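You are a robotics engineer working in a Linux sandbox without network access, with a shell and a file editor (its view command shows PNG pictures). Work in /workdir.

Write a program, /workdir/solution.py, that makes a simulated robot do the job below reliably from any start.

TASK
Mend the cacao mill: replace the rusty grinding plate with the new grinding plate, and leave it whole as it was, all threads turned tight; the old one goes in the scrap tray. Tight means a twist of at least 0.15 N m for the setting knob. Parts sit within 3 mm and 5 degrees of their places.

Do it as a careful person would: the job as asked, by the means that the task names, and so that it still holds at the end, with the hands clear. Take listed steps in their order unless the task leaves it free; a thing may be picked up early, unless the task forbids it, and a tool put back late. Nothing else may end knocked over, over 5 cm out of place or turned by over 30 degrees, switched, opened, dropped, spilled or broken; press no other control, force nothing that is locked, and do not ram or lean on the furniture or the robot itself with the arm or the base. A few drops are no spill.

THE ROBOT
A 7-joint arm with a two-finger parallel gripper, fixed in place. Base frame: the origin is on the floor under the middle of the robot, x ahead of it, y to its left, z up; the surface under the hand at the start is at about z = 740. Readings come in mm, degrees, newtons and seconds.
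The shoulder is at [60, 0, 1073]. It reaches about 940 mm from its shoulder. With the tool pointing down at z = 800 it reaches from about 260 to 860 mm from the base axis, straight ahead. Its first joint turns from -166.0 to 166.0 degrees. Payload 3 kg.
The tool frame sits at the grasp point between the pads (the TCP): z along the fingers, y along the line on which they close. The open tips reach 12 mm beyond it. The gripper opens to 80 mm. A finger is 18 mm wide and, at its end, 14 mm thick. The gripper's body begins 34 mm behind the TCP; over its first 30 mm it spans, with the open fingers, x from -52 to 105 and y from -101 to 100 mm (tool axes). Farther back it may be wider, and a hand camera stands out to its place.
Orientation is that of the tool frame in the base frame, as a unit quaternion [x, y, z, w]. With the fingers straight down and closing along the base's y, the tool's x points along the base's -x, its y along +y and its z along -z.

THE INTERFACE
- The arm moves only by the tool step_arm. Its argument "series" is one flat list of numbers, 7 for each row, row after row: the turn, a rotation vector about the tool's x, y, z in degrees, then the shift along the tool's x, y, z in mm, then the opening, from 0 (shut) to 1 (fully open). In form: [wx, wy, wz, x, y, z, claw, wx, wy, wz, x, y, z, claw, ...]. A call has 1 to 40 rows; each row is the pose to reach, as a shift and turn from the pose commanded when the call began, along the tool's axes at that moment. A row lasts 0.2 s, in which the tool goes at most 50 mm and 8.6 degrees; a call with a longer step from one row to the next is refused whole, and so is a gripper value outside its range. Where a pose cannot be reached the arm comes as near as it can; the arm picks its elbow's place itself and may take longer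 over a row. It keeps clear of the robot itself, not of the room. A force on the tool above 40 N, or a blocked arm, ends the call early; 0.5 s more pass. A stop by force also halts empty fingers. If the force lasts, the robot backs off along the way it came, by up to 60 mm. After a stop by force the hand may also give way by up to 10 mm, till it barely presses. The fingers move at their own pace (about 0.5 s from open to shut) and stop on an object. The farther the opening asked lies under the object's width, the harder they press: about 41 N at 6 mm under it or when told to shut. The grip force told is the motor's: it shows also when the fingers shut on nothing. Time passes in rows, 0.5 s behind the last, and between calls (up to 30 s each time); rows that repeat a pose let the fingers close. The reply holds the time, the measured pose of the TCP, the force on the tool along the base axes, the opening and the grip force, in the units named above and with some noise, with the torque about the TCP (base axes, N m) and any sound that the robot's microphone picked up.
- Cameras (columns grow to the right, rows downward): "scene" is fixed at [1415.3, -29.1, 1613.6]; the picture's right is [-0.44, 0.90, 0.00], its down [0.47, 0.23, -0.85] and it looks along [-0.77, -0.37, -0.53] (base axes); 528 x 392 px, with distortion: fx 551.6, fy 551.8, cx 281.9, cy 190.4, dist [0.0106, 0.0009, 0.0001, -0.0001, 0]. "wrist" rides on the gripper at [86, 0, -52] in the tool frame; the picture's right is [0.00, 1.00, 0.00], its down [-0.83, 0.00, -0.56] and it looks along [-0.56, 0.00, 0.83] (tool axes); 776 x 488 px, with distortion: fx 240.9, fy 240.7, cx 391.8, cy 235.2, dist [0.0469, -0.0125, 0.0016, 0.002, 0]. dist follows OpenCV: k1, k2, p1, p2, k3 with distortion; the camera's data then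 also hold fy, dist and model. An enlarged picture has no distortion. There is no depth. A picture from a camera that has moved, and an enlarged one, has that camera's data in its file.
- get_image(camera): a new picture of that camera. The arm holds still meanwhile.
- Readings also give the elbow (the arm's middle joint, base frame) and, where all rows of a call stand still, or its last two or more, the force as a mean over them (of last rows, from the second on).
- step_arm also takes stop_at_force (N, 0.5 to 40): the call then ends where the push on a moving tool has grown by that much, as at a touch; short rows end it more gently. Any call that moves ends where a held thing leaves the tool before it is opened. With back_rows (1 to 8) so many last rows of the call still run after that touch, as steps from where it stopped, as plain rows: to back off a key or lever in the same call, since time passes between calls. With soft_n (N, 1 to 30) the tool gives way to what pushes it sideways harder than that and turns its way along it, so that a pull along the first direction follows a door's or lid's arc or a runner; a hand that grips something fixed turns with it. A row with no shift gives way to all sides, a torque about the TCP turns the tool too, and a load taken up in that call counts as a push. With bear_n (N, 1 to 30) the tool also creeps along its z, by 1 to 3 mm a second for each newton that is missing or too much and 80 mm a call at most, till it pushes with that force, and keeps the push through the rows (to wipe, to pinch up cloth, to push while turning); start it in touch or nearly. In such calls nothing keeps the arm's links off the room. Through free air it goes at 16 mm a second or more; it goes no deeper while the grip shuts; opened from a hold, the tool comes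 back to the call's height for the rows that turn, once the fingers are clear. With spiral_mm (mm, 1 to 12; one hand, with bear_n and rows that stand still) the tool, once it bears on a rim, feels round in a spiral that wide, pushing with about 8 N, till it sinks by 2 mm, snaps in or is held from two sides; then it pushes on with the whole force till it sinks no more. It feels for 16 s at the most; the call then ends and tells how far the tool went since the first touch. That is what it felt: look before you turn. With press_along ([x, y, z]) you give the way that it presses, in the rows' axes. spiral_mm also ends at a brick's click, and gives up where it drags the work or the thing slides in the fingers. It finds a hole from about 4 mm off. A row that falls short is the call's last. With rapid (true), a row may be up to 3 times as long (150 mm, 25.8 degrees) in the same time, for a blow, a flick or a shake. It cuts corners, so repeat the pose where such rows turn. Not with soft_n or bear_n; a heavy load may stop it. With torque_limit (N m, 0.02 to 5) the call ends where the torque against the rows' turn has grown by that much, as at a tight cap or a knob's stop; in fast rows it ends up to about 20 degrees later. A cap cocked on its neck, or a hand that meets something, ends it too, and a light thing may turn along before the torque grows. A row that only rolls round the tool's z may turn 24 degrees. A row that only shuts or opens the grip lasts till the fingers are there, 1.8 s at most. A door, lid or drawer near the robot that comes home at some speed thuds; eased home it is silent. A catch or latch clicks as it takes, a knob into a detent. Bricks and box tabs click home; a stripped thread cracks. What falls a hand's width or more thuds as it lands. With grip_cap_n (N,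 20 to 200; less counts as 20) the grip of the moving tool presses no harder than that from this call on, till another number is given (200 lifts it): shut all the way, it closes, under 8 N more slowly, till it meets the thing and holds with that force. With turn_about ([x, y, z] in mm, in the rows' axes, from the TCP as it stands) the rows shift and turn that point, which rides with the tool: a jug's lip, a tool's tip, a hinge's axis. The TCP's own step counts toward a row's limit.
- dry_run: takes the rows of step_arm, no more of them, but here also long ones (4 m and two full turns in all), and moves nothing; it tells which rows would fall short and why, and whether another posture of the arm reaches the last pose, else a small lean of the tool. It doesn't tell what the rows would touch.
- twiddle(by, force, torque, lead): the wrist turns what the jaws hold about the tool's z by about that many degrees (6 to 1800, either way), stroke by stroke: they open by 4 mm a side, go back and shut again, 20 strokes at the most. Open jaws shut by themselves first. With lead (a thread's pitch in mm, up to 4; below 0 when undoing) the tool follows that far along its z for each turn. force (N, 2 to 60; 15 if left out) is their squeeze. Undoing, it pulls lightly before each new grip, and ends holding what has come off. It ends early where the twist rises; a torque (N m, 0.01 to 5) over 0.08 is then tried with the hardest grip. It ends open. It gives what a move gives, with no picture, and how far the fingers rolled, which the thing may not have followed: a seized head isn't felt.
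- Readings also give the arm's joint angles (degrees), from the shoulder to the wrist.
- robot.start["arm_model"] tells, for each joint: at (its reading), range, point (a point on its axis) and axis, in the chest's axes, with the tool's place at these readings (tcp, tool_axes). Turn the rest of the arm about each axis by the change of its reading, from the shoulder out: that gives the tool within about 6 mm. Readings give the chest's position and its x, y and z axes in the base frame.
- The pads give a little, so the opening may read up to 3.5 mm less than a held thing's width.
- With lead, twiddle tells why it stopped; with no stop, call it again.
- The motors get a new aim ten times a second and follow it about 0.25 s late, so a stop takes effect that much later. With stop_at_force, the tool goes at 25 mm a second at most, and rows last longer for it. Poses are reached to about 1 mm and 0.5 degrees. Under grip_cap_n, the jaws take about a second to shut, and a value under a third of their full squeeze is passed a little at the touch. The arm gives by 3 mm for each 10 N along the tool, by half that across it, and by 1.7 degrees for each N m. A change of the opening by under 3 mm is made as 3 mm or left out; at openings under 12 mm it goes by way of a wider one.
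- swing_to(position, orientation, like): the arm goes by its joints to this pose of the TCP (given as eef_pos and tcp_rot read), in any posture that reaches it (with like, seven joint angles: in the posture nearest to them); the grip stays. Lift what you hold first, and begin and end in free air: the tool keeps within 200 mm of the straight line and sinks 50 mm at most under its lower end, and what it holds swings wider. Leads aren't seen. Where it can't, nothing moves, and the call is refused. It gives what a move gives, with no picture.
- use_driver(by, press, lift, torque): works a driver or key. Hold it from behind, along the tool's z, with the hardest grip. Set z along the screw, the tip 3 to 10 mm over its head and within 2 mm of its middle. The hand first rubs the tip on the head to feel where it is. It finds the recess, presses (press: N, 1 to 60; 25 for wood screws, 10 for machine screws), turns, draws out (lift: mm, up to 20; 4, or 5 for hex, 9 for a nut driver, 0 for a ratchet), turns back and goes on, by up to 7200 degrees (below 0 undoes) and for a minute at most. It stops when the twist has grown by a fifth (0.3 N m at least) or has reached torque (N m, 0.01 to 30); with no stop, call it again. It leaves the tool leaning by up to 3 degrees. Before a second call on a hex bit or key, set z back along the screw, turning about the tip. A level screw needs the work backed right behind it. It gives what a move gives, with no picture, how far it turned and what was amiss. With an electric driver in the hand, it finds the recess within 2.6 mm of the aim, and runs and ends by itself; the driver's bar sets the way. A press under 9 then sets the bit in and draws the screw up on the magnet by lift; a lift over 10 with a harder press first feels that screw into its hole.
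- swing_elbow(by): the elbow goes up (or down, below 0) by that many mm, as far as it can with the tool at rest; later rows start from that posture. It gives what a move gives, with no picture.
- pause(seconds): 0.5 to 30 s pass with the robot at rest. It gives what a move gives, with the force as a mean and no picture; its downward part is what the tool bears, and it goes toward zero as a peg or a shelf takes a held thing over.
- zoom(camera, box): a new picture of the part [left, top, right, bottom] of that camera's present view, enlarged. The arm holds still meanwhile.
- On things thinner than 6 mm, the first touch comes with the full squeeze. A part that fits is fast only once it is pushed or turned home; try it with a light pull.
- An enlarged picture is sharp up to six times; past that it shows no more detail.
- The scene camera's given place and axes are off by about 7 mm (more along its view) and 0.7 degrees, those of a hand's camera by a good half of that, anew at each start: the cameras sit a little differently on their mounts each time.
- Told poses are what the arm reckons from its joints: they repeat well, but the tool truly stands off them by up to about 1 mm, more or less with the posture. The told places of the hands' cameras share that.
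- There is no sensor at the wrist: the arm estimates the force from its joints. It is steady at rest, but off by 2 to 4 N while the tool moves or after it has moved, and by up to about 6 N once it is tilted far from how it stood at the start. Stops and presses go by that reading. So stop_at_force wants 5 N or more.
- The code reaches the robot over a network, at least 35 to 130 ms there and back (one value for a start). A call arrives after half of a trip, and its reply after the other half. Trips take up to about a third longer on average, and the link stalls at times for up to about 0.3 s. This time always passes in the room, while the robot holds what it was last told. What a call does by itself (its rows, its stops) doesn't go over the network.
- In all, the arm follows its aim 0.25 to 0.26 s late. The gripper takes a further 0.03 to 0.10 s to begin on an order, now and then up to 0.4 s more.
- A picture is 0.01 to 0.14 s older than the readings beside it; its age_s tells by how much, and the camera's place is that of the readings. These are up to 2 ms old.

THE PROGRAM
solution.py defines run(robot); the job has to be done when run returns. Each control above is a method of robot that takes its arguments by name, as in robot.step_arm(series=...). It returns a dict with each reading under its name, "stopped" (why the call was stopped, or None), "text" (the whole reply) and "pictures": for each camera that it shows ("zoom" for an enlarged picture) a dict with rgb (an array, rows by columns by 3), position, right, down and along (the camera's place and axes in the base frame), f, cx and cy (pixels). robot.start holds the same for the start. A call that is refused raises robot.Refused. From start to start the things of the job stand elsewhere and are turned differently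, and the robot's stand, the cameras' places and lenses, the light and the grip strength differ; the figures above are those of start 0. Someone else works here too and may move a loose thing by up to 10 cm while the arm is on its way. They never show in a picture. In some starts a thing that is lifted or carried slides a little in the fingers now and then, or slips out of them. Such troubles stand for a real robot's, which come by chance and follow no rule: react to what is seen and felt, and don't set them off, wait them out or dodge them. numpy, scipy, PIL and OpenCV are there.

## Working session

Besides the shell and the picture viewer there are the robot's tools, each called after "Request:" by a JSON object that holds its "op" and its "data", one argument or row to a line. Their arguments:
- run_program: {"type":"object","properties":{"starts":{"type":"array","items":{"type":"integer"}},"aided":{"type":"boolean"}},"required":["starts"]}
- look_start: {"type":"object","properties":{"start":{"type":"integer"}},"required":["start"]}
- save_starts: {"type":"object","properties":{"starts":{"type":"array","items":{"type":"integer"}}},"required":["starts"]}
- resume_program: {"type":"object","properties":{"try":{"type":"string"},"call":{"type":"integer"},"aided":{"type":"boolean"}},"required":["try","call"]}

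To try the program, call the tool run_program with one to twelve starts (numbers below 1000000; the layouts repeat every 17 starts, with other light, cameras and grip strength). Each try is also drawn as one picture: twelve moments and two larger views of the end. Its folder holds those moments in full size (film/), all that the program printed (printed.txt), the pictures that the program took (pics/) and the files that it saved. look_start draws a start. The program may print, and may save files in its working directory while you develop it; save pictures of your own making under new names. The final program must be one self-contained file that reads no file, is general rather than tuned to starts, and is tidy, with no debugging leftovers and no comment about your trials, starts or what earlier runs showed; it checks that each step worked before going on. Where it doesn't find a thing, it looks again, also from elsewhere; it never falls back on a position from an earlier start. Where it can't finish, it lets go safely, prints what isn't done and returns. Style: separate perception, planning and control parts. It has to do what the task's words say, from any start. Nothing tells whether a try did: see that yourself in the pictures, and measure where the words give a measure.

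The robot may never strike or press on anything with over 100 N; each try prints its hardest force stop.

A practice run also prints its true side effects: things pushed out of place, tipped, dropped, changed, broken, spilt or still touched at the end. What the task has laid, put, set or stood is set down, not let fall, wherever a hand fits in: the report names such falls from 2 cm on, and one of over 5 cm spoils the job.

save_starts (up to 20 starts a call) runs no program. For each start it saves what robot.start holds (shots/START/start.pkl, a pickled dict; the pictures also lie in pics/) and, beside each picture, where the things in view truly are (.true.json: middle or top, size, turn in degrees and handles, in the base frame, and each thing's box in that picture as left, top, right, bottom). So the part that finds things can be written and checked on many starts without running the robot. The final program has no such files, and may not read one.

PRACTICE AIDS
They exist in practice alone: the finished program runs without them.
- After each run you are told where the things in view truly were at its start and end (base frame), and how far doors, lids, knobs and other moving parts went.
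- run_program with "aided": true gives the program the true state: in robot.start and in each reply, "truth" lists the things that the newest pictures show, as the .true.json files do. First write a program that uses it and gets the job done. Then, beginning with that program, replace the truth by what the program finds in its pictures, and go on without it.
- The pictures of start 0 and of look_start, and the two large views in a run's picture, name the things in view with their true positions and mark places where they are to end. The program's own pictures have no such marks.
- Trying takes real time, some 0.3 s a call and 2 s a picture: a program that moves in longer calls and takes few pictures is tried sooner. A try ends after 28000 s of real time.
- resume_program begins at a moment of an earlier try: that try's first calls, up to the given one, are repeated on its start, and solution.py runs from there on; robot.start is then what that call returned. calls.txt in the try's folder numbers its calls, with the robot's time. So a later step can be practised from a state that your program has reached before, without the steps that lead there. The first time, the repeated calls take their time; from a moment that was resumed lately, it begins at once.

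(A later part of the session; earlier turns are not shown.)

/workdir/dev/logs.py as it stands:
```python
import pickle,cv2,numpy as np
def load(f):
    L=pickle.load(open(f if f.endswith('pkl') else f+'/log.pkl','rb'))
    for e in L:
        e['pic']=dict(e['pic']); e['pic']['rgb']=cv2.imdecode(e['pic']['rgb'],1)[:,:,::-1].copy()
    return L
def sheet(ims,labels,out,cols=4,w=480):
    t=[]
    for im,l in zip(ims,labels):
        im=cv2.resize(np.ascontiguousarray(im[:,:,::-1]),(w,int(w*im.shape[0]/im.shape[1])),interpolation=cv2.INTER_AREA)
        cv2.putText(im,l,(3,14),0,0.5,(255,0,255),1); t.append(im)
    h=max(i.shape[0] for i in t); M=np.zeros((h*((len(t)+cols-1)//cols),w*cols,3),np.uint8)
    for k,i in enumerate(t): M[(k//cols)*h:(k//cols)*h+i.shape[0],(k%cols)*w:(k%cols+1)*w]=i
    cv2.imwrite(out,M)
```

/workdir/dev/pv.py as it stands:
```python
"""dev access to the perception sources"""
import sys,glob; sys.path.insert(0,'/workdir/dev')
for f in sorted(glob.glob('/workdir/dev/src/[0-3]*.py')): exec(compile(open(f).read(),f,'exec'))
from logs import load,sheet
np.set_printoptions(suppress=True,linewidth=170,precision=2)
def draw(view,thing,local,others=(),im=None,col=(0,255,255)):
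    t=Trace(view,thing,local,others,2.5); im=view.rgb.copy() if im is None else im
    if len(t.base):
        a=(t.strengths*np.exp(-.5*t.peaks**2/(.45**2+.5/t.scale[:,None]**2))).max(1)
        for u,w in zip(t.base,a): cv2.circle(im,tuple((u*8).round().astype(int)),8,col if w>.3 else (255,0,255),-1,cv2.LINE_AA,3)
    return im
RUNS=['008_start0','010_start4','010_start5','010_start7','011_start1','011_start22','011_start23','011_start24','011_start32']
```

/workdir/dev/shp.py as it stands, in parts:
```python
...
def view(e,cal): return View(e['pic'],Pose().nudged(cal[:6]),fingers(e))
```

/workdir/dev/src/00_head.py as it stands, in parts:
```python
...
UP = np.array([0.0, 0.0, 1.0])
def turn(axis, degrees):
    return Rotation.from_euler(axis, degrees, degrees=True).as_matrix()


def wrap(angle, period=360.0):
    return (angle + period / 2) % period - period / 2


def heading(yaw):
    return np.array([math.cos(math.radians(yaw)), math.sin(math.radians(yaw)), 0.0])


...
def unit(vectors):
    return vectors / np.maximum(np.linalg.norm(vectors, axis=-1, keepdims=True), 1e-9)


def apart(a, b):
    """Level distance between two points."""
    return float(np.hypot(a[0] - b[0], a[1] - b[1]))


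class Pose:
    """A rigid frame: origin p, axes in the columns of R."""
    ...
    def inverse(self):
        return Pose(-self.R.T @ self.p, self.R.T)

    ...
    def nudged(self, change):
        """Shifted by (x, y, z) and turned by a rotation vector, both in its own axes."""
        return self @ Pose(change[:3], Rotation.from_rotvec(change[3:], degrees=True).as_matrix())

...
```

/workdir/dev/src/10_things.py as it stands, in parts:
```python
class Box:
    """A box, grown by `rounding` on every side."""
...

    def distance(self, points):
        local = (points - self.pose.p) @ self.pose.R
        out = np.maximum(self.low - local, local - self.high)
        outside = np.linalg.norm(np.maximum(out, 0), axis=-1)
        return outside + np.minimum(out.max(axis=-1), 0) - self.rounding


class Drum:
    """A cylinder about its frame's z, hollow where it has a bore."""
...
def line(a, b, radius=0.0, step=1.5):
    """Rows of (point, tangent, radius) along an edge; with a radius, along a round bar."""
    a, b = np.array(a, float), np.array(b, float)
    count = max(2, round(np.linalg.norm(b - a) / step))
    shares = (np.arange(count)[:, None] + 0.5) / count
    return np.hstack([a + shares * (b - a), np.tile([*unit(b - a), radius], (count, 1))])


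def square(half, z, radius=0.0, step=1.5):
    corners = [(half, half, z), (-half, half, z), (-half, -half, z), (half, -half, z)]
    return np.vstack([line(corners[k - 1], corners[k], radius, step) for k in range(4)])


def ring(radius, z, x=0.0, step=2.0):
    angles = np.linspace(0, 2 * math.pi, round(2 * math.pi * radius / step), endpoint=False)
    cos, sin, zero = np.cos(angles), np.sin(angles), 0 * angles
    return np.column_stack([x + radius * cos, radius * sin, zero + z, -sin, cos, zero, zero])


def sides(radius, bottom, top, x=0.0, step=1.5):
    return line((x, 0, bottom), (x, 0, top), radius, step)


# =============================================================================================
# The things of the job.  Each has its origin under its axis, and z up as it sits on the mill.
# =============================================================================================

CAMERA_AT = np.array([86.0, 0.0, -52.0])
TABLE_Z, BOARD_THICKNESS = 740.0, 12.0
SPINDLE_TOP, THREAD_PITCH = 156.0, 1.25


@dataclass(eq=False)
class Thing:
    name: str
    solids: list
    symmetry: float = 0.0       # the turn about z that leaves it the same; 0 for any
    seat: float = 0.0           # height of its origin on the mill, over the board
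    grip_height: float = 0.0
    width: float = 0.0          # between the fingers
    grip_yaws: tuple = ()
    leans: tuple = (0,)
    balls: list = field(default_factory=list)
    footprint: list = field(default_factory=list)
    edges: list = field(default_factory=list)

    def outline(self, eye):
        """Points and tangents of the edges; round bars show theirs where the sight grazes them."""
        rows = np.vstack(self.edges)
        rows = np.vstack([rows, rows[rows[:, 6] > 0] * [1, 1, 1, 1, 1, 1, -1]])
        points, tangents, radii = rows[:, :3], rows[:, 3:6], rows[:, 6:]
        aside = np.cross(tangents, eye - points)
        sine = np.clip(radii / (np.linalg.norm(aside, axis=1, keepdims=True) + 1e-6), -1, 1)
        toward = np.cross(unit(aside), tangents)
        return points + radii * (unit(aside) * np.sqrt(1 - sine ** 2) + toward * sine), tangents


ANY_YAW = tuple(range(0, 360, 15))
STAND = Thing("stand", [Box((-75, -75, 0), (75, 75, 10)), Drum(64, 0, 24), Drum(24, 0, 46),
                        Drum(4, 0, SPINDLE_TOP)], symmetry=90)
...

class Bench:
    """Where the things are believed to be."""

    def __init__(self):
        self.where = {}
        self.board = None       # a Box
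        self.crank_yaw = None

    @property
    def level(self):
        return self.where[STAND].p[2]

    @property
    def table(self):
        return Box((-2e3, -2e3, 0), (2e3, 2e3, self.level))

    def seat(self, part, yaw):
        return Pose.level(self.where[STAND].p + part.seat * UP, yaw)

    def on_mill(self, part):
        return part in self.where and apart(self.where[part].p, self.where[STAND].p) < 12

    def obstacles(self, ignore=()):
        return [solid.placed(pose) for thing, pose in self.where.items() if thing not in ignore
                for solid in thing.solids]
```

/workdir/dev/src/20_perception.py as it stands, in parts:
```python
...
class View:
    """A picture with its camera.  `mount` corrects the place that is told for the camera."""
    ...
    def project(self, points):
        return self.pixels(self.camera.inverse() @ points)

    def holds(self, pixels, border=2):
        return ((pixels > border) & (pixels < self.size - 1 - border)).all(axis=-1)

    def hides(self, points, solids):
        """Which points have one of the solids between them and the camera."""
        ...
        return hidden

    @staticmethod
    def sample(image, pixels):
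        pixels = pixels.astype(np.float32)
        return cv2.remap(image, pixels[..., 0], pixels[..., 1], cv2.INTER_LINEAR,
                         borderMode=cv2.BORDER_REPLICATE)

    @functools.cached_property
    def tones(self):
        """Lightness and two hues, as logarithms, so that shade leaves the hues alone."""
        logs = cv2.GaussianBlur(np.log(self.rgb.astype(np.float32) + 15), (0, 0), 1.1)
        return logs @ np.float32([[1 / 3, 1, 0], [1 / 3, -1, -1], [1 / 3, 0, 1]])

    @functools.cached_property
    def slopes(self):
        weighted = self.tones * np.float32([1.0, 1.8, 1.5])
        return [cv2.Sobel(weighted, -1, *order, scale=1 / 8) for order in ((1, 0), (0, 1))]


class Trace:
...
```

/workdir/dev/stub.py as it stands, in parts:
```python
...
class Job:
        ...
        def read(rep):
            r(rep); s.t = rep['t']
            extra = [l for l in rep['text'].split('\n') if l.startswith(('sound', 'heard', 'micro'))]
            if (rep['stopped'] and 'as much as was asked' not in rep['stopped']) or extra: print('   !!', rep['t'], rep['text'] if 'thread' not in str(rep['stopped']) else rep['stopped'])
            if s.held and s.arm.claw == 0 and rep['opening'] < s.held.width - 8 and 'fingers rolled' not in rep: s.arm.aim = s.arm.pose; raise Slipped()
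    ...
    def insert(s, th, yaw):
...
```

View /tmp/a.png

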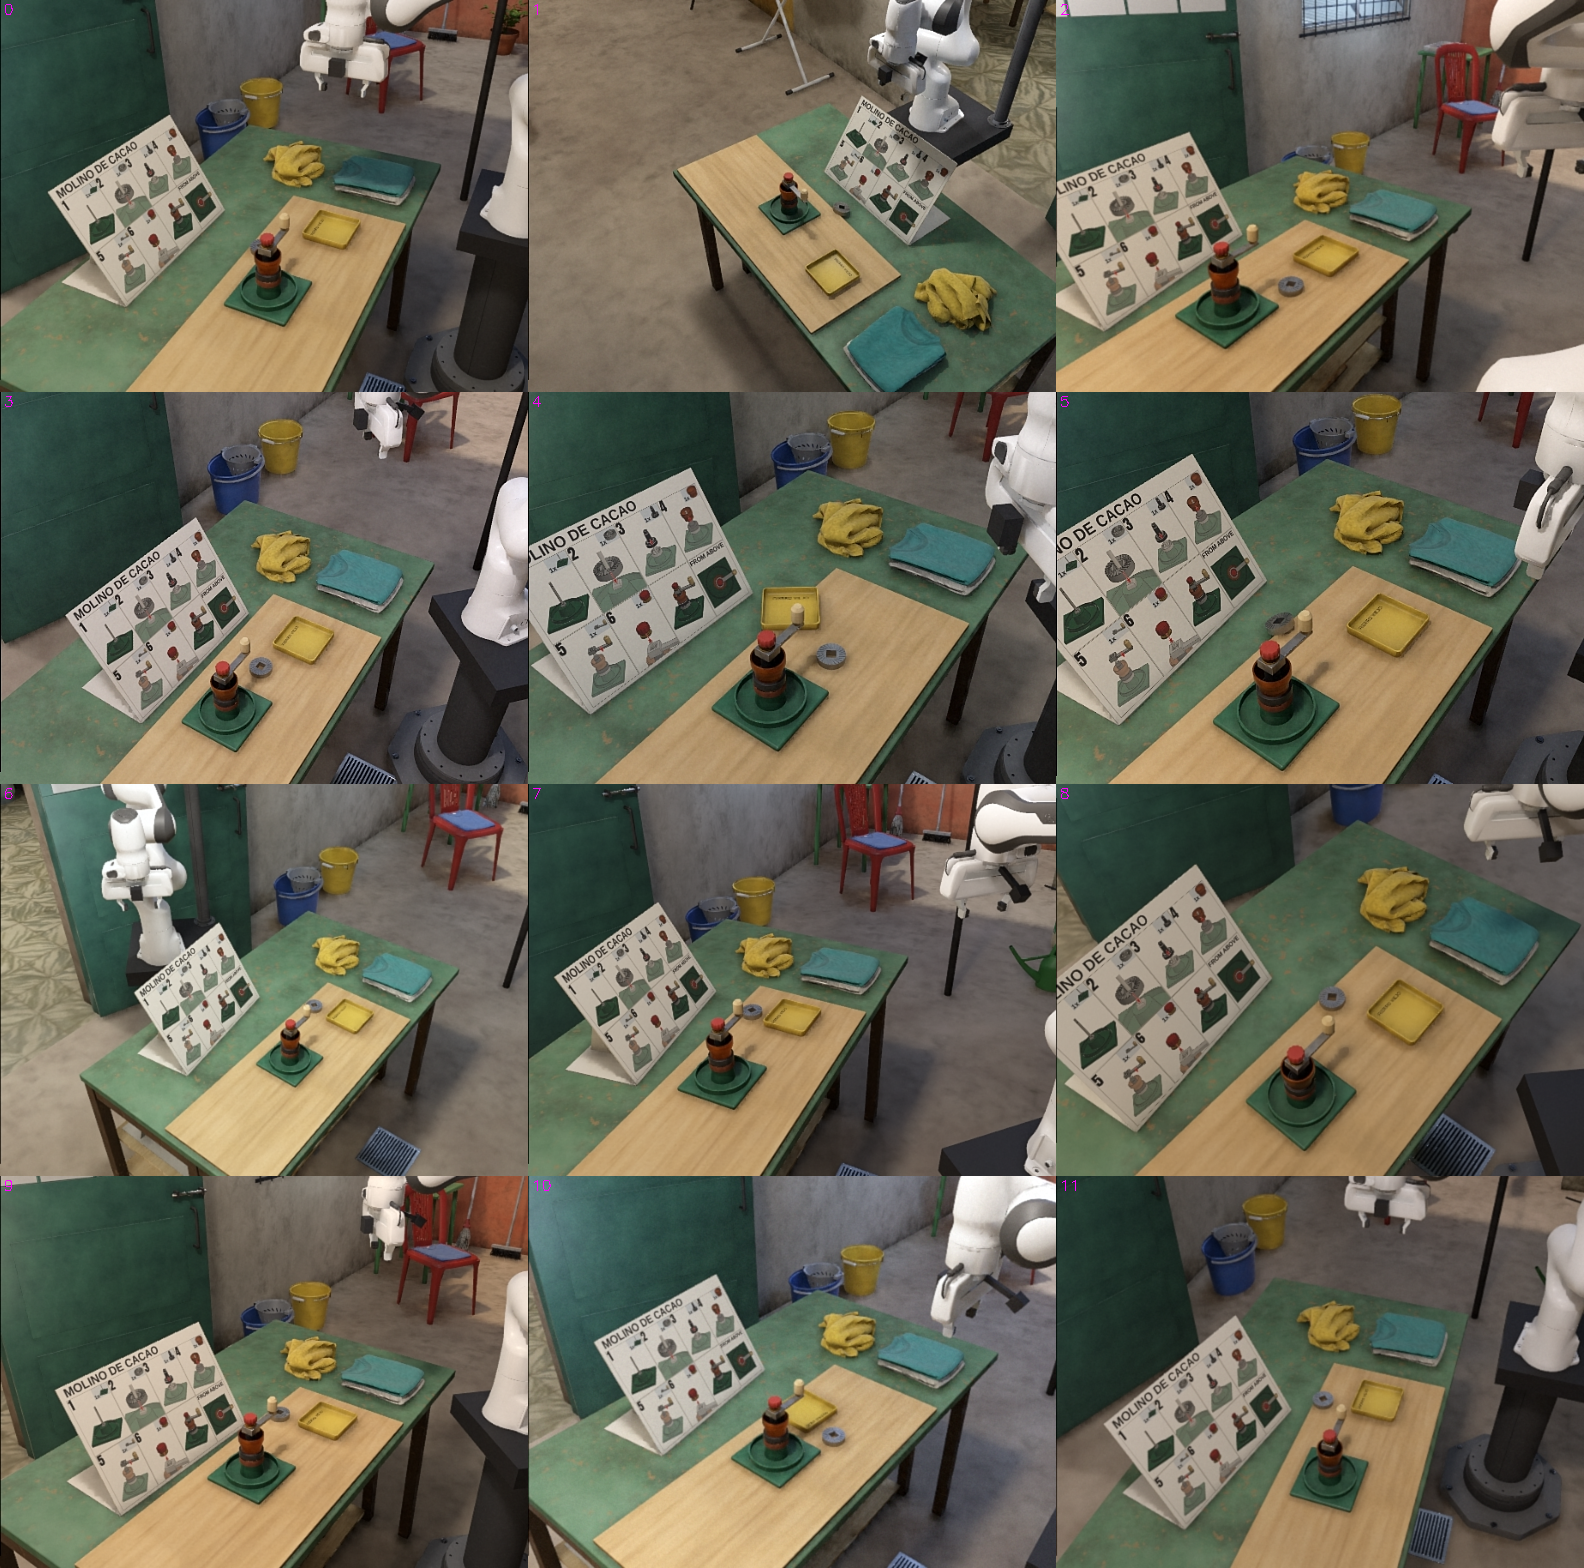

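View /tmp/b.png

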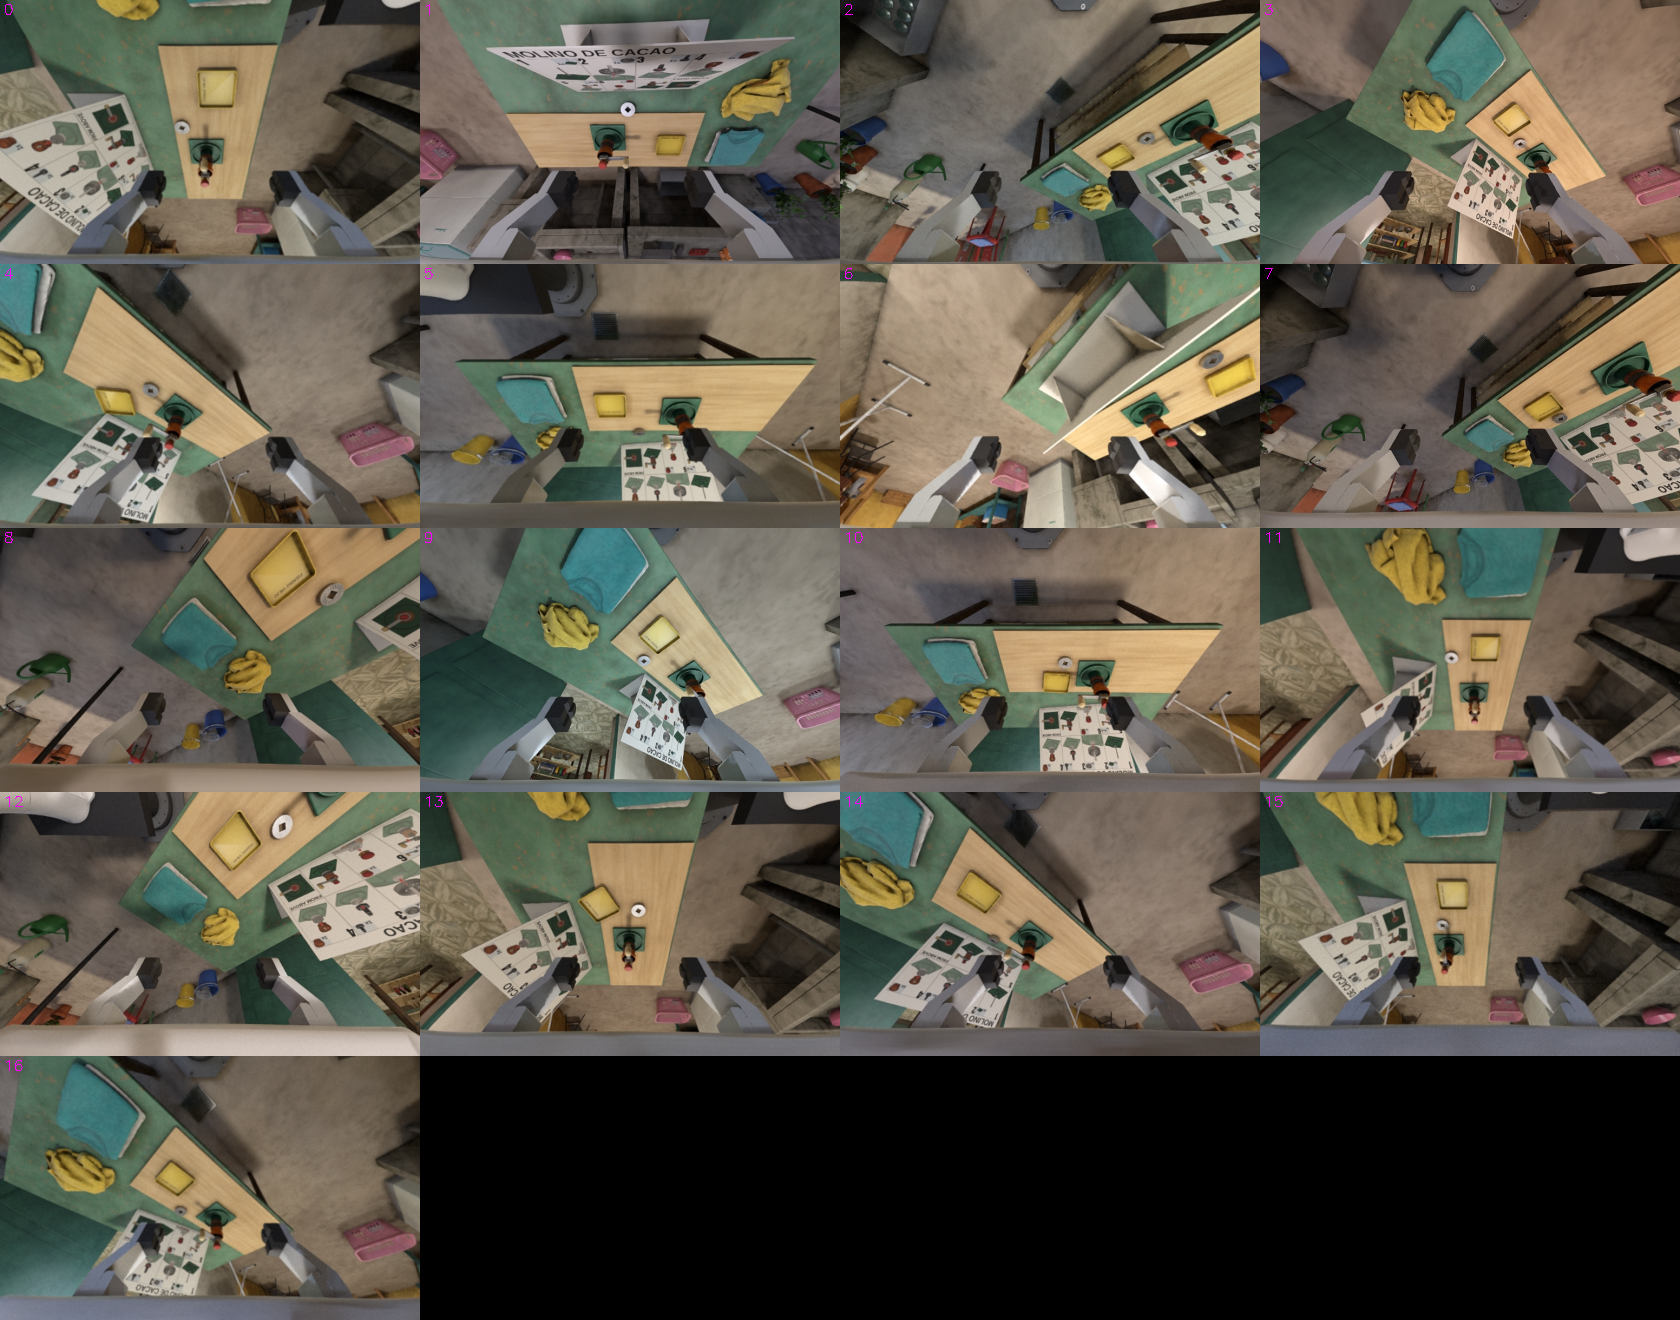

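```bash
cd /workdir; cat > /tmp/s2.py <<'E'
import sys; sys.path.insert(0,'/workdir/dev')
from pv import *
ims=[];lab=[]
for r in ['008_start0','010_start4','010_start7','011_start1','011_start22','011_start23','011_start24','011_start32']:
    L=load('/workdir/runs/'+r)
    ims.append(L[0]['pic']['rgb']); lab.append(r+L[0]['tag'])
for r,t in (('011_start32','over tray wide'),('011_start22','over tray wide'),('011_start32','over mill wide'),('011_start24','fingers')):
    L=load('/workdir/runs/'+r); e=[e for e in L if e['tag']==t][-1]; ims.append(e['pic']['rgb']); lab.append(t)
sheet(ims,lab,'/tmp/a.png',cols=3,w=600)
E
python /tmp/s2.py
```

```text
(no output)
```

View /tmp/a.png

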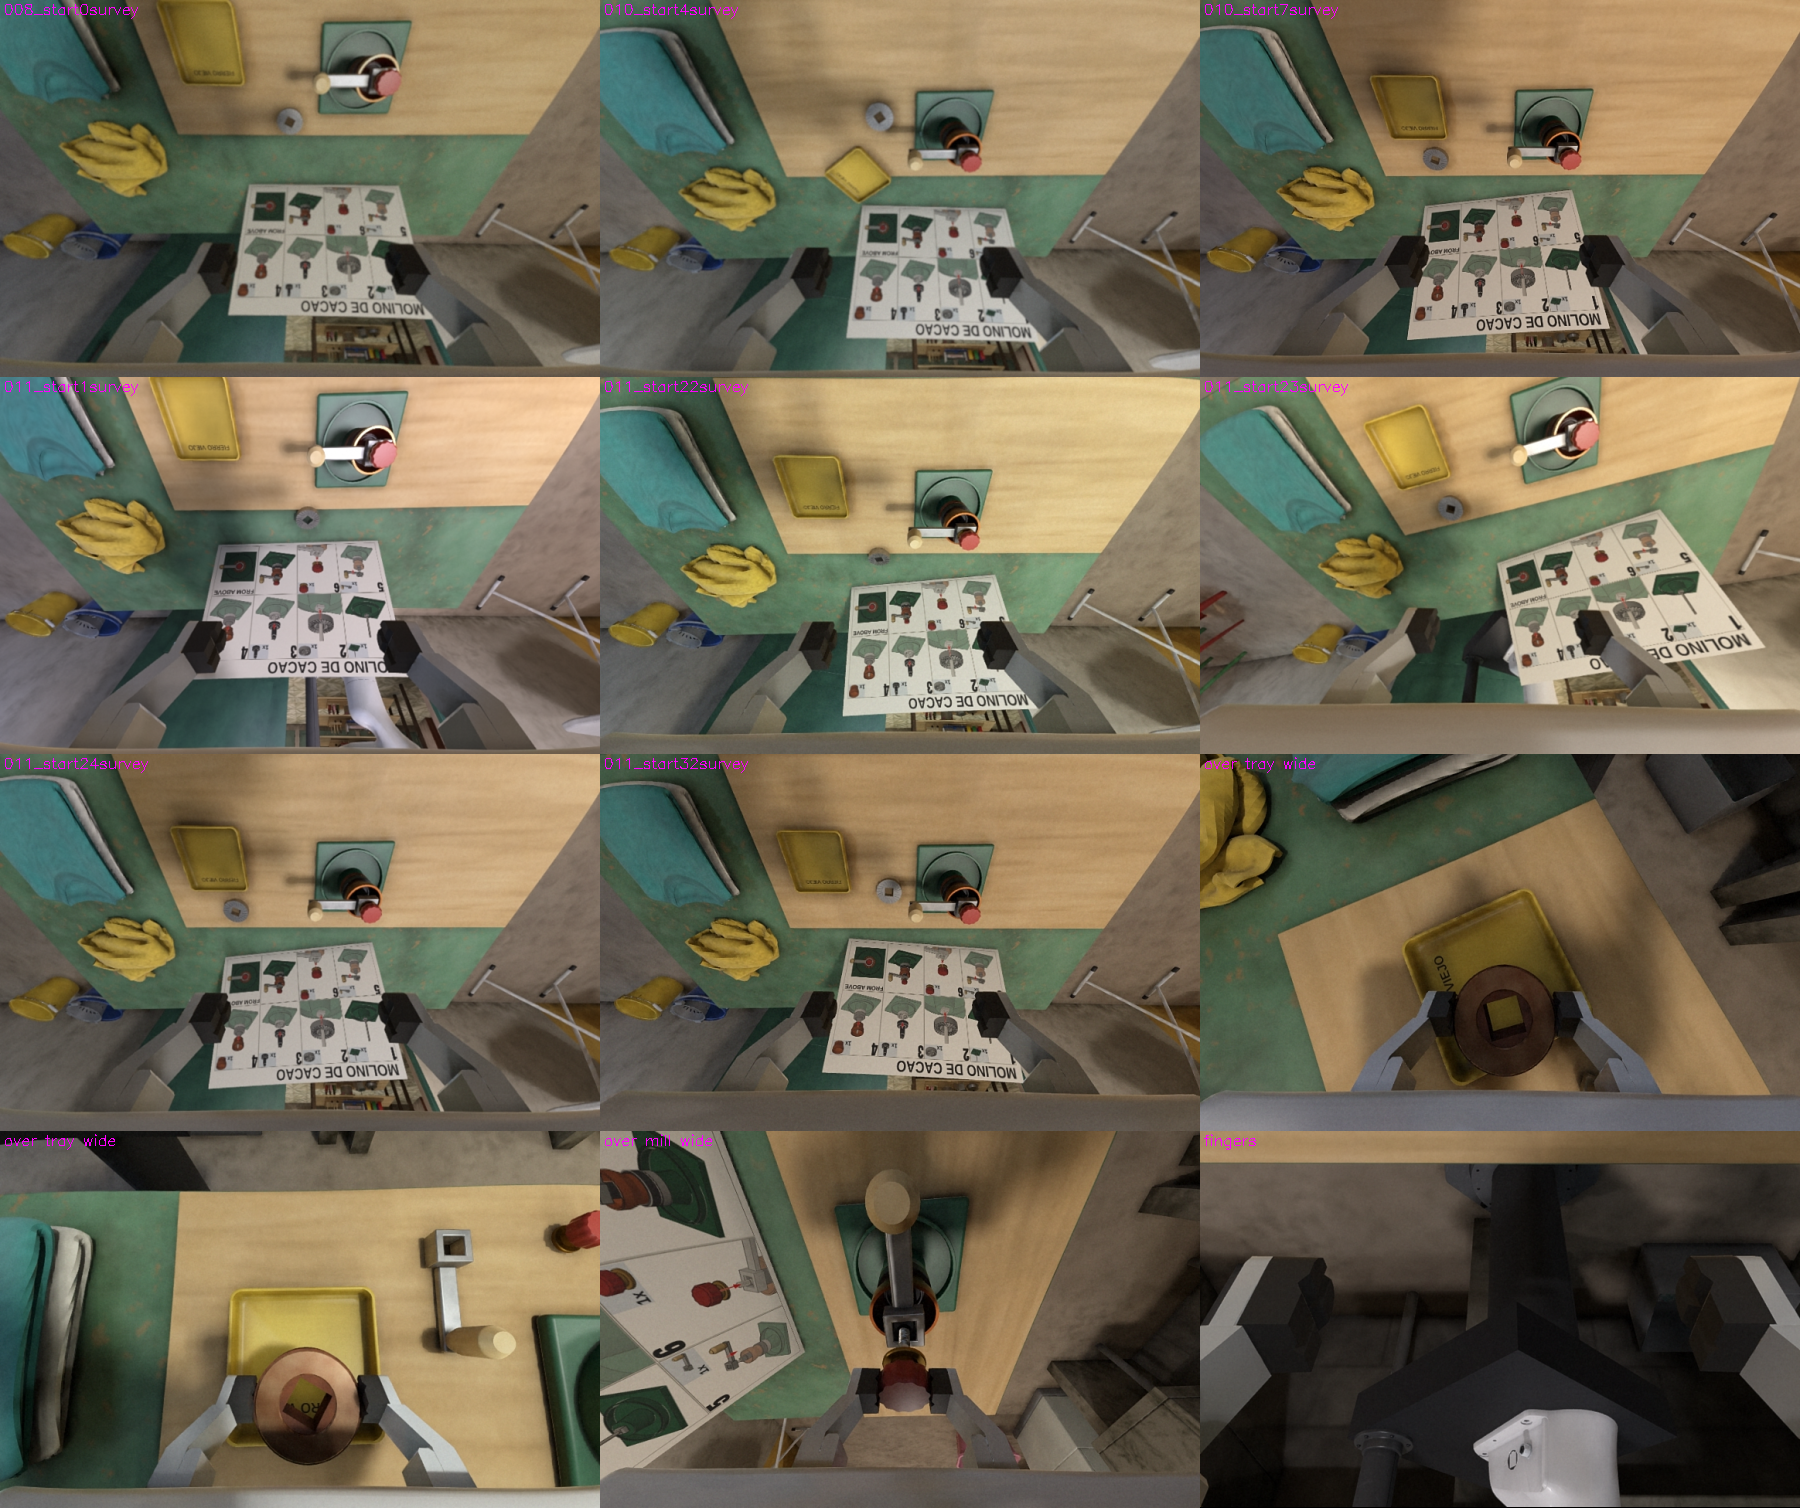

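```bash
cd /workdir; cp dev/src/10_things.py /tmp/10_old.py; python - <<'E'
s=open('/workdir/dev/src/10_things.py').read()
a=s.index('def sides('); 
head=s[:a]
new='''def sides(radius, bottom, top, x=0.0, step=1.5):
    return line((x, 0, bottom), (x, 0, top), radius, step)


def uprights(half, bottom, top, radius):
    return np.vstack([line((x, y, bottom), (x, y, top), radius)
                      for x in (-half, half) for y in (-half, half)])


def dots(*edges, count=24):
    """A few points, spread evenly along the edges."""
    points = np.vstack(edges)[:, :3]
    return points[np.linspace(0, len(points), count, endpoint=False).astype(int)]


# =============================================================================================
# The things of the job.  Each has its origin under its axis, and z up as it sits on the mill.
# =============================================================================================

CAMERA_AT = np.array([86.0, 0.0, -52.0])
TABLE_Z, BOARD_THICKNESS = 740.0, 12.0
SPINDLE_TOP, THREAD_PITCH = 156.0, 1.25

# Hues: the logarithms of red and of blue over green.
WOOD, GREEN, YELLOW, GREY = (0.17, -0.3), (-0.45, -0.25), (0.1, -0.9), (0.0, 0.03)
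RED, COPPER, RUST = (0.9, 0.05), (0.8, -0.45), (0.5, -0.1)


@dataclass(eq=False)
class Thing:
    name: str
    solids: list
    edges: list                 # its outline in pictures
    marks: list                 # (hue, points that have it, points that don't)
    symmetry: float = 90.0      # the turn about z that leaves it the same; 0 for any
    seat: float = 0.0           # height of its origin on the mill, over the board
    grip_height: float = 0.0
    width: float = 0.0          # between the fingers
    grip_yaws: tuple = ()
    leans: tuple = (0,)
    balls: list = field(default_factory=list)
    footprint: list = field(default_factory=list)

    def outline(self, eye):
        """Points and tangents of the edges; round bars show theirs where the sight grazes them."""
        rows = np.vstack(self.edges)
        rows = np.vstack([rows, rows[rows[:, 6] > 0] * [1, 1, 1, 1, 1, 1, -1]])
        points, tangents, radii = rows[:, :3], rows[:, 3:6], rows[:, 6:]
        aside = np.cross(tangents, eye - points)
        sine = np.clip(radii / (np.linalg.norm(aside, axis=1, keepdims=True) + 1e-6), -1, 1)
        toward = np.cross(unit(aside), tangents)
        return points + radii * (unit(aside) * np.sqrt(1 - sine ** 2) + toward * sine), tangents

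    def placed(self, pose):
        return [solid.placed(pose) for solid in self.solids]


def plate(name, hue, height):
    return Thing(
        name, [Drum(27.9, 0, height - 0.1)],
        [ring(27.9, 0), ring(27.9, height), sides(27.9, 1, 14), square(9.45, height, step=1)],
        [(hue, dots(ring(18, height), ring(24, height)), dots(ring(42, 6)))],
        seat=46, grip_height=17, width=55.4, grip_yaws=ANY_YAW, leans=(-42,),
        balls=[(x, y, 8, 13) for x, y in ((17, 0), (-17, 0), (0, 17), (0, -17))],
        footprint=[(0, 0, 28)])


def sheet(half, low, high):
    """The edges of a rectangle on the leaflet's leaning face."""
    corners = dots(line((0, 0, 0), (0, 0, 1)), count=1) * 0
    corners = [(-half, 0, low), (half, 0, low), (half, 0, high), (-half, 0, high)] @ LEAFLET_FACE.R.T
    return np.vstack([line(corners[k - 1], corners[k], step=6) for k in range(4)])


ANY_YAW = tuple(range(0, 360, 15))
LEAFLET_FACE = Pose((0, 0, 0), turn("x", 28))
LEAFLET = Thing(
    "leaflet", [Box((-209, -12, 1), (209, -0.5, 299), LEAFLET_FACE), Box((-209, -200, 0), (209, -70, 130))],
    [sheet(210, 0, 300)],
    [(GREY, dots(sheet(200, 10, 290), sheet(185, 25, 275), count=80), dots(sheet(225, -15, 315), count=40))],
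    symmetry=360)
TRAY = Thing(
    "scrap tray",
    [Box((57.2, -58, 0), (59.8, 58, 19.8), Pose.level((0, 0, 0), side)) for side in range(0, 360, 90)],
    [square(60, 20, step=3), square(57, 20, step=3), square(59, 0, step=3)],
    [(YELLOW, dots(square(52, 8), square(30, 4), count=48), dots(square(76, 8), count=32))])
STAND = Thing(
    "mill's stand",
    [Box((-70.4, -70.4, 4.2), (70.4, 70.4, 7.1), rounding=4.2), Drum(63.5, 0, 24.9, bore=60.3),
     Drum(24, 0, 46), Drum(3.8, 0, 155.3)],
    [square(70.4, 4.2, 4.2, step=4), square(70.4, 7.1, 4.2, step=4), ring(63.5, 24.9, step=4),
     ring(60.3, 24.9, step=4), sides(4, 66, 140, step=3), ring(3, SPINDLE_TOP, step=1)],
    [(GREEN, dots(square(66, 10), ring(50, 11), count=48), dots(square(90, 3), count=32))])
KNOB = Thing(
    "setting knob", [Drum(14.25, 11, 22), Drum(13.25, 0, 3.3), Drum(8, 0, 11)],
    [ring(14.45, 11, step=1.2), ring(14.45, 22, step=1.2), sides(14.45, 11, 22, step=1),
     ring(13.25, 0, step=1.2), ring(13.25, 3.3, step=1.2)],
    [(RED, dots(ring(5, 20), ring(9, 18)), dots(ring(28, 16)))],
    symmetry=0, seat=141, grip_height=21, width=28.3, grip_yaws=ANY_YAW,
    balls=[(0, 0, 12, 17)], footprint=[(0, 0, 15)])
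CRANK = Thing(
    "crank",
    [Box((-14.55, -14.55, 0.4), (14.55, 14.55, 14.8), rounding=0.4), Box((15, -7.9, 0), (87, 7.9, 5.1)),
     Drum(11.4, 8, 45, pose=Pose((82.1, 0, 0)))],
    [square(14.55, 0.4, 0.4), square(14.55, 14.8, 0.4), square(8.66, 15.2), uprights(14.55, 1, 15, 0.4),
     sides(11.5, 16, 38, 82.1),
     *(line((16, y, z), (84, y, z), step=2.5) for y in (-7.9, 7.9) for z in (0, 5.1))],
    [(GREY, dots(square(12, 14), line((18, -3, 5), (64, -3, 5)), line((18, 3, 5), (64, 3, 5)), count=32),
      dots(line((-20, -27, 5), (64, -20, 5)), line((-20, 27, 5), (64, 20, 5))))],
    symmetry=360, seat=125, grip_height=14, width=29.4, grip_yaws=(0, 180),
    balls=[(0, 0, 12, 20), (30, 0, 5, 10), (55, 0, 5, 10), (81, 0, 10, 15), (81, 0, 35, 15)],
    footprint=[(0, 0, 21), (42, 0, 14), (81, 0, 14)])
RUNNER = Thing(
    "runner",
    [Drum(27.9, 0, 15.2), Drum(21, 16, 42), Drum(26, 36, 48, bore=20), Drum(29.2, 47, 55.8, bore=26.75),
     Drum(12, 0, 61.3), Box((-7, -7, 60), (7, 7, 73.8), rounding=1)],
    [ring(27.9, 0), ring(27.9, 15.2), sides(27.9, 0, 15.2), ring(29.5, 55.85), ring(26.75, 55.85),
     ring(12.05, 61.3), square(7, 73.8, 1, step=1), ring(5, 74.8, step=1.2), uprights(7, 64, 74, 1)],
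    [(COPPER, dots(ring(27, 54), ring(21, 38)), dots(ring(52, 35)))],
    seat=62, grip_height=76, width=15.7, grip_yaws=(0, 90, 180, 270), leans=(0, 10, -10, 18, -18),
    balls=[(x, y, z, 16) for x, y in ((16, 0), (-16, 0), (0, 16), (0, -16)) for z in (14, 42)],
    footprint=[(0, 0, 30)])
OLD_PLATE = plate("rusty plate", RUST, 15.4)
NEW_PLATE = plate("new plate", GREY, 14.85)


'''
new=new.replace("    corners = dots(line((0, 0, 0), (0, 0, 1)), count=1) * 0\n","").replace("corners = [(-half, 0, low), (half, 0, low), (half, 0, high), (-half, 0, high)] @ LEAFLET_FACE.R.T","corners = LEAFLET_FACE @ [(-half, 0, low), (half, 0, low), (half, 0, high), (-half, 0, high)]").replace('def sheet(','def face(').replace('sheet(','face(')
tail=s[s.index('class Bench:'):]
open('/workdir/dev/src/10_things.py','w').write(head+new+tail)
E
cat >> dev/src/20_perception.py <<'E'
def likeness(view, marks, centres, R):
    """How well the colours fit the marks, for a thing turned by R at each of the centres."""
    total = np.zeros(len(centres))
    for hue, inside, outside in marks:
        local = view.camera.inverse() @ (centres[:, None] + np.vstack([inside, outside]) @ R.T)
        pixels = view.pixels(local)
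        off = np.linalg.norm(view.sample(view.tones, pixels)[..., 1:] - hue, axis=-1)
        shown = view.holds(pixels) & (local[..., 2] > 25) & (view.sample(view.shaded, pixels) == 0)
        middle = np.median(off, axis=1, keepdims=True)
        has, lacks = np.split(np.sort(np.where(shown, off, middle) * 1, axis=1) * 0 + np.where(shown, off, middle), [len(inside)], axis=1)
        has, lacks = np.sort(has, axis=1), np.sort(lacks, axis=1)
        contrast = lacks[:, :lacks.shape[1] * 3 // 4].mean(axis=1) - has[:, has.shape[1] // 4:].mean(axis=1)
        total += contrast * (shown.mean(axis=1) > 0.5)
    return total


def spot(view, thing, centres, marks=None, count=3):
    """The likeliest level poses for the thing, among the centres, each with its likeness."""
    centres = centres[view.holds(view.project(centres), -60)]
    yaws = np.arange(0, thing.symmetry, 10) if thing in (STAND, TRAY, CRANK, LEAFLET) else [0]
    found = []
    if len(centres):
        scores = np.array([likeness(view, marks or thing.marks, centres, turn("z", yaw)) for yaw in yaws])
        best, left = scores.argmax(axis=0), scores.max(axis=0)
        for _ in range(count):
            k = int(left.argmax())
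            found.append((Pose.level(centres[k], yaws[best[k]]), float(left[k])))
            left[np.linalg.norm(centres - centres[k], axis=1) < 25] = -1
    return found


def grid(centre, radius, step):
    """Points on a level disc."""
    ticks = np.arange(-radius, radius + 1, step)
    points = np.array([(x, y, 0) for x in ticks for y in ticks], float)
    return centre + points[np.hypot(points[:, 0], points[:, 1]) <= radius]


E
python - <<'E'
s=open('/workdir/dev/src/20_perception.py').read()
s=s.replace('''    @functools.cached_property
    def tones(self):''','''    @functools.cached_property
    def shaded(self):
        """A mask of what the hand hides."""
        mask = np.zeros(self.rgb.shape[:2], np.uint8)
        for solid in self.near:
            local = self.camera.inverse() @ solid.corners()
            pixels = local[:, :2] / np.maximum(local[:, 2:], 3) * self.focal + self.centre
            cv2.fillConvexPoly(mask, cv2.convexHull(pixels.round().astype(np.int32)), 1)
        return mask

    @functools.cached_property
    def tones(self):''')
s=s.replace("np.split(np.sort(np.where(shown, off, middle) * 1, axis=1) * 0 + np.where(shown, off, middle), [len(inside)], axis=1)","np.split(np.where(shown, off, middle), [len(inside)], axis=1)")
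open('/workdir/dev/src/20_perception.py','w').write(s)
s=open('/workdir/dev/src/10_things.py').read()
s=s.replace('''    def distance(self, points):
        local = (points - self.pose.p) @ self.pose.R
        out =''','''    def corners(self):
        return self.pose @ list(itertools.product(*zip(self.low, self.high)))

    def distance(self, points):
        local = (points - self.pose.p) @ self.pose.R
        out =''')
s=s.replace('''    def distance(self, points):
        local = (points - self.pose.p) @ self.pose.R
        r, z''','''    def corners(self):
        return self.pose @ dots(ring(self.radius, self.bottom), ring(self.radius, self.top))

    def distance(self, points):
        local = (points - self.pose.p) @ self.pose.R
        r, z''')
open('/workdir/dev/src/10_things.py','w').write(s)
E
cat > dev/tr.py <<'E'
"""truth helpers for perception tests"""
from pv import *
import pickle,json,glob
from logs import sheet
TN={KNOB:'setting knob',CRANK:'mill crank',RUNNER:'mill runner',OLD_PLATE:'rusty grinding plate',NEW_PLATE:'grinding plate',TRAY:'scrap tray',STAND:'cacao mill stand',LEAFLET:'leaflet'}
TC={KNOB:(0,0,12),CRANK:(39.5,0,23),RUNNER:(0,0,37.5),OLD_PLATE:(0,0,8),NEW_PLATE:(0,0,8),TRAY:(0,0,10),STAND:(0,0,78)}
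def true(T,th,myaw):
    if th is LEAFLET: t=T['leaflet']; return Pose.level(t['centre'][:2]+[740],t['yaw']+180)@Pose((0,96,0))
    if th is TRAY: t=T['scrap']; return Pose.level(t['top'][:2]+[752],t['yaw'])
    t=T[TN[th]]; R=turn('z',t['yaw'])
    if th is CRANK: R=R@turn('y',t['tilt'])
    if th is NEW_PLATE and t['tilt']>3: R=Rotation.from_rotvec(-t['tilt']*heading(myaw),degrees=True).as_matrix()@R
    return Pose(np.array(t['centre'])-R@TC[th],R)
def shot(i):
    s=pickle.load(open(f'/workdir/shots/{i}/start.pkl','rb')); T={}
    for f in glob.glob(f'/workdir/shots/{i}/pics/*.true.json'):
        for t in json.load(open(f))['things']: T[t['name']]=t
    return s,T
def fingers(e):
    T=Pose(e['p'],e['R']); o=e['opening']/2; out=[]
    for s in (1,-1):
        F=T@Pose(R=np.diag([1,s,1]))
        out+=[Box((-10,o-1,-12),(11,o+16,13),F),Box((-12,o+5,-22),(12,o+28,0),F),Box((-12,o+14,-40),(14,o+45,-15),F)]
    return out+[Box((-30,-101,-100),(22,101,-33),T)]
CAL=pickle.load(open('/workdir/dev/cal2.pkl','rb'))[0]
E
cat > /tmp/t1.py <<'E'
import sys; sys.path.insert(0,'/workdir/dev')
from tr import *
import time
MILL=STAND.marks+[(h,a+p.seat*UP,b+p.seat*UP) for p in (KNOB,) for h,a,b in p.marks]
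for i in range(17):
    s,T=shot(i); m=T['mill runner']; M=Pose.level(m['centre'][:2]+[752],m['yaw']); v=View(s['pictures']['scene'])
    t=time.time(); f=spot(v,STAND,grid(np.array([0,0,752]),1000,12),MILL)
    print(i,'mill',(f[0][0].p-M.p)[:2],round(wrap(f[0][0].yaw-M.yaw,90)),np.array([x[1] for x in f]),round(apart(f[1][0].p,M.p)),round(time.time()-t,1),end=' | ')
    t=time.time(); f=spot(v,LEAFLET,grid(f[0][0].p-12*UP,450,15))
    if 'leaflet' in T:
        Lf=true(T,LEAFLET,0); print('leaf',(f[0][0].p-Lf.p)[:2],round(wrap(f[0][0].yaw-Lf.yaw)),end=' ')
    else: print('leaf?',(M.inverse()@f[0][0].p)[:2],round(wrap(f[0][0].yaw-M.yaw-180)),end=' ')
    print(np.array([x[1] for x in f]),round(time.time()-t,1))
E
python /tmp/t1.py
```

```text
0 mill [-21.  -5.] 0 [0.82 0.29 0.28] 957 2.2 | leaf? [ 66. 275.] 0 [0.1  0.08 0.08] 1.5
1 mill [17. -3.] 0 [0.67 0.37 0.25] 355 3.2 | leaf [25.01  0.32] -1 [0.04 0.01 0.01] 1.6
2 mill [-13.  11.] -5 [0.91 0.27 0.22] 169 0.8 | leaf? [ 14.85 178.9 ] 5 [0.08 0.08 0.06] 1.3
3 mill [ -5. -29.] -5 [0.8  0.37 0.31] 1102 1.9 | leaf? [ 98.29 176.07] -5 [0.1  0.06 0.05] 1.3
4 mill [ -5. -17.] -5 [0.88 0.5  0.34] 209 1.5 | leaf? [  4.95 252.44] -5 [0.14 0.1  0.07] 1.4
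5 mill [7. 1.] 0 [0.97 0.33 0.32] 971 1.3 | leaf? [ 59. 232.] 10 [0.1  0.07 0.06] 1.2
6 mill [29.  7.] 5 [0.76 0.28 0.26] 221 3.3 | leaf [41.23 12.33] -3 [0.07 0.04 0.03] 1.5
7 mill [-3.  3.] 5 [0.88 0.37 0.22] 802 1.3 | leaf? [112.43 201.53] 5 [0.12 0.08 0.07] 1.4
8 mill [ 2. -8.] -5 [0.83 0.45 0.45] 202 1.1 | leaf? [-24.75 218.5 ] 5 [0.1  0.05 0.04] 1.3
9 mill [7. 7.] 5 [0.9  0.27 0.26] 909 1.9 | leaf? [-62.93 159.1 ] -5 [0.13 0.1  0.08] 1.5
10 mill [ 11. -33.] -10 [0.89 0.22 0.22] 113 1.2 | leaf? [ 78. 281.] 0 [0.14 0.13 0.09] 1.5
11 mill [-13.  -5.] 0 [0.9  0.36 0.23] 1032 2.2 | leaf? [ -2. 230.] -10 [0.08 0.06 0.04] 1.4
12 mill [12.  5.] -5 [0.74 0.33 0.32] 204 1.6 | leaf? [ 68.59 224.15] -15 [0.14 0.07 0.07] 1.4
13 mill [ 39. -17.] 0 [0.83 0.29 0.29] 825 2.2 | leaf? [-69. 257.] 0 [0.2  0.11 0.09] 1.5
14 mill [-6. -6.] 5 [0.7  0.35 0.2 ] 181 1.0 | leaf? [135.76 190.92] 5 [0.09 0.04 0.04] 1.6
15 mill [-1. -5.] 0 [0.69 0.35 0.34] 1036 1.5 | leaf? [ 31. 200.] -10 [0.06 0.04 0.04] 1.1
16 mill [-29.  -6.] -5 [0.73 0.3  0.26] 411 1.5 | leaf? [130.81 174.66] 15 [0.09 0.04 0.04] 1.6
```

```bash
cd /workdir; python - <<'E'
s=open('/workdir/dev/src/10_things.py').read()
s=s.replace('''    [(GREY, dots(face(200, 10, 290), face(185, 25, 275), count=80), dots(face(225, -15, 315), count=40))],
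''','''    [(GREY, dots(face(200, 10, 290), face(185, 20, 150), count=80), dots(face(228, -18, 318), count=40)),
     (GREEN, dots(line((-230, 18, 0), (230, 18, 0)), line((232, 0, 0), (232, -60, 0)),
                  line((-232, 0, 0), (-232, -60, 0))), dots(face(195, 12, 25), count=40))],
''')
open('/workdir/dev/src/10_things.py','w').write(s)
E
cat > /tmp/t1.py <<'E'
import sys; sys.path.insert(0,'/workdir/dev')
from tr import *
import time
LT={}
for r in RUNS:
    L=load('/workdir/runs/'+r); LT[int(r.split('start')[1])%17]=L[1]['truth']
ims=[]
for i in range(17):
    s,T=shot(i); m=T['mill runner']; M=Pose.level(m['centre'][:2]+[752],m['yaw']); v=View(s['pictures']['scene'])
    t=time.time(); f=spot(v,LEAFLET,grid(M.p-12*UP,450,15),count=4); c=v.camera.inverse()
    F=[(Fit([(v,LEAFLET,(),lambda x:c@P.nudged([x[0],x[1],0,0,0,x[2]]))],[30,30,10],reach=45),P) for P,_ in f]
    g,P=max(F,key=lambda f:f[0].support); P=P.nudged([*g.unknowns[:2],0,0,0,g.unknowns[2]])
    print(i,(M.inverse()@P.p)[:2].round(),round(wrap(P.yaw-M.yaw-180)),np.array([x[1] for x in f]),np.array([x[0].support for x in F]),round(time.time()-t,1),end=' ')
    if i in LT: Lf=true(LT[i],LEAFLET,0); print('err',(P.p-Lf.p)[:2],round(wrap(P.yaw-Lf.yaw)),end=' ')
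    print(); ims.append(draw(v,LEAFLET,c@P))
sheet(ims,list(map(str,range(17))),'/tmp/a.png',cols=5,w=350)
E
python /tmp/t1.py
```

```text
0 [ 76. 275.] 0 [0.31 0.26 0.25 0.24] [0.47 0.45 0.43 0.47] 2.5 err [-26.18  -2.94] 0 
1 [201.  96.] -180 [0.22 0.19 0.19 0.18] [0.49 0.56 0.56 0.49] 2.6 err [121.97  84.5 ] 179 
2 [ 18. 193.] 7 [0.11 0.1  0.08 0.08] [0.63 0.12 0.63 0.15] 2.3 
3 [103. 153.] 1 [0.14 0.09 0.09 0.08] [0.48 0.39 0.34 0.14] 2.2 
4 [ 18. 250.] -2 [0.31 0.25 0.22 0.2 ] [0.5  0.5  0.5  0.41] 2.1 err [  3.77 -13.01] 0 
5 [ 42. 232.] 7 [0.27 0.21 0.2  0.2 ] [0.56 0.56 0.33 0.56] 2.0 err [6.56 6.26] 0 
6 [-24. 218.] 8 [0.25 0.19 0.15 0.13] [0.57 0.57 0.33 0.29] 2.5 err [25.08 13.55] 0 
7 [115. 201.] 7 [0.31 0.26 0.25 0.19] [0.7  0.7  0.7  0.47] 2.4 err [-5.77  0.81] -1 
8 [-25. 216.] 8 [0.28 0.22 0.18 0.18] [0.54 0.33 0.54 0.54] 2.1 
9 [-152.  410.] -113 [0.12 0.11 0.1  0.09] [0.31 0.3  0.15 0.29] 2.5 
10 [101. 272.] 8 [0.31 0.29 0.27 0.25] [0.48 0.48 0.31 0.48] 2.5 
11 [ -6. 231.] -11 [0.29 0.21 0.2  0.19] [0.51 0.26 0.36 0.51] 2.4 
12 [ 67. 221.] -11 [0.31 0.23 0.21 0.17] [0.46 0.46 0.36 0.3 ] 2.3 
13 [-60. 250.] 3 [0.37 0.28 0.27 0.24] [0.57 0.57 0.57 0.27] 2.7 
14 [123. 192.] 4 [0.26 0.21 0.17 0.14] [0.45 0.45 0.37 0.31] 2.7 
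15 [ 30. 137.] -180 [0.21 0.2  0.2  0.19] [0.59 0.66 0.45 0.52] 1.8 err [14.45 43.6 ] -175 
16 [117. 179.] 12 [0.22 0.17 0.16 0.11] [0.69 0.47 0.69 0.22] 2.7 
```

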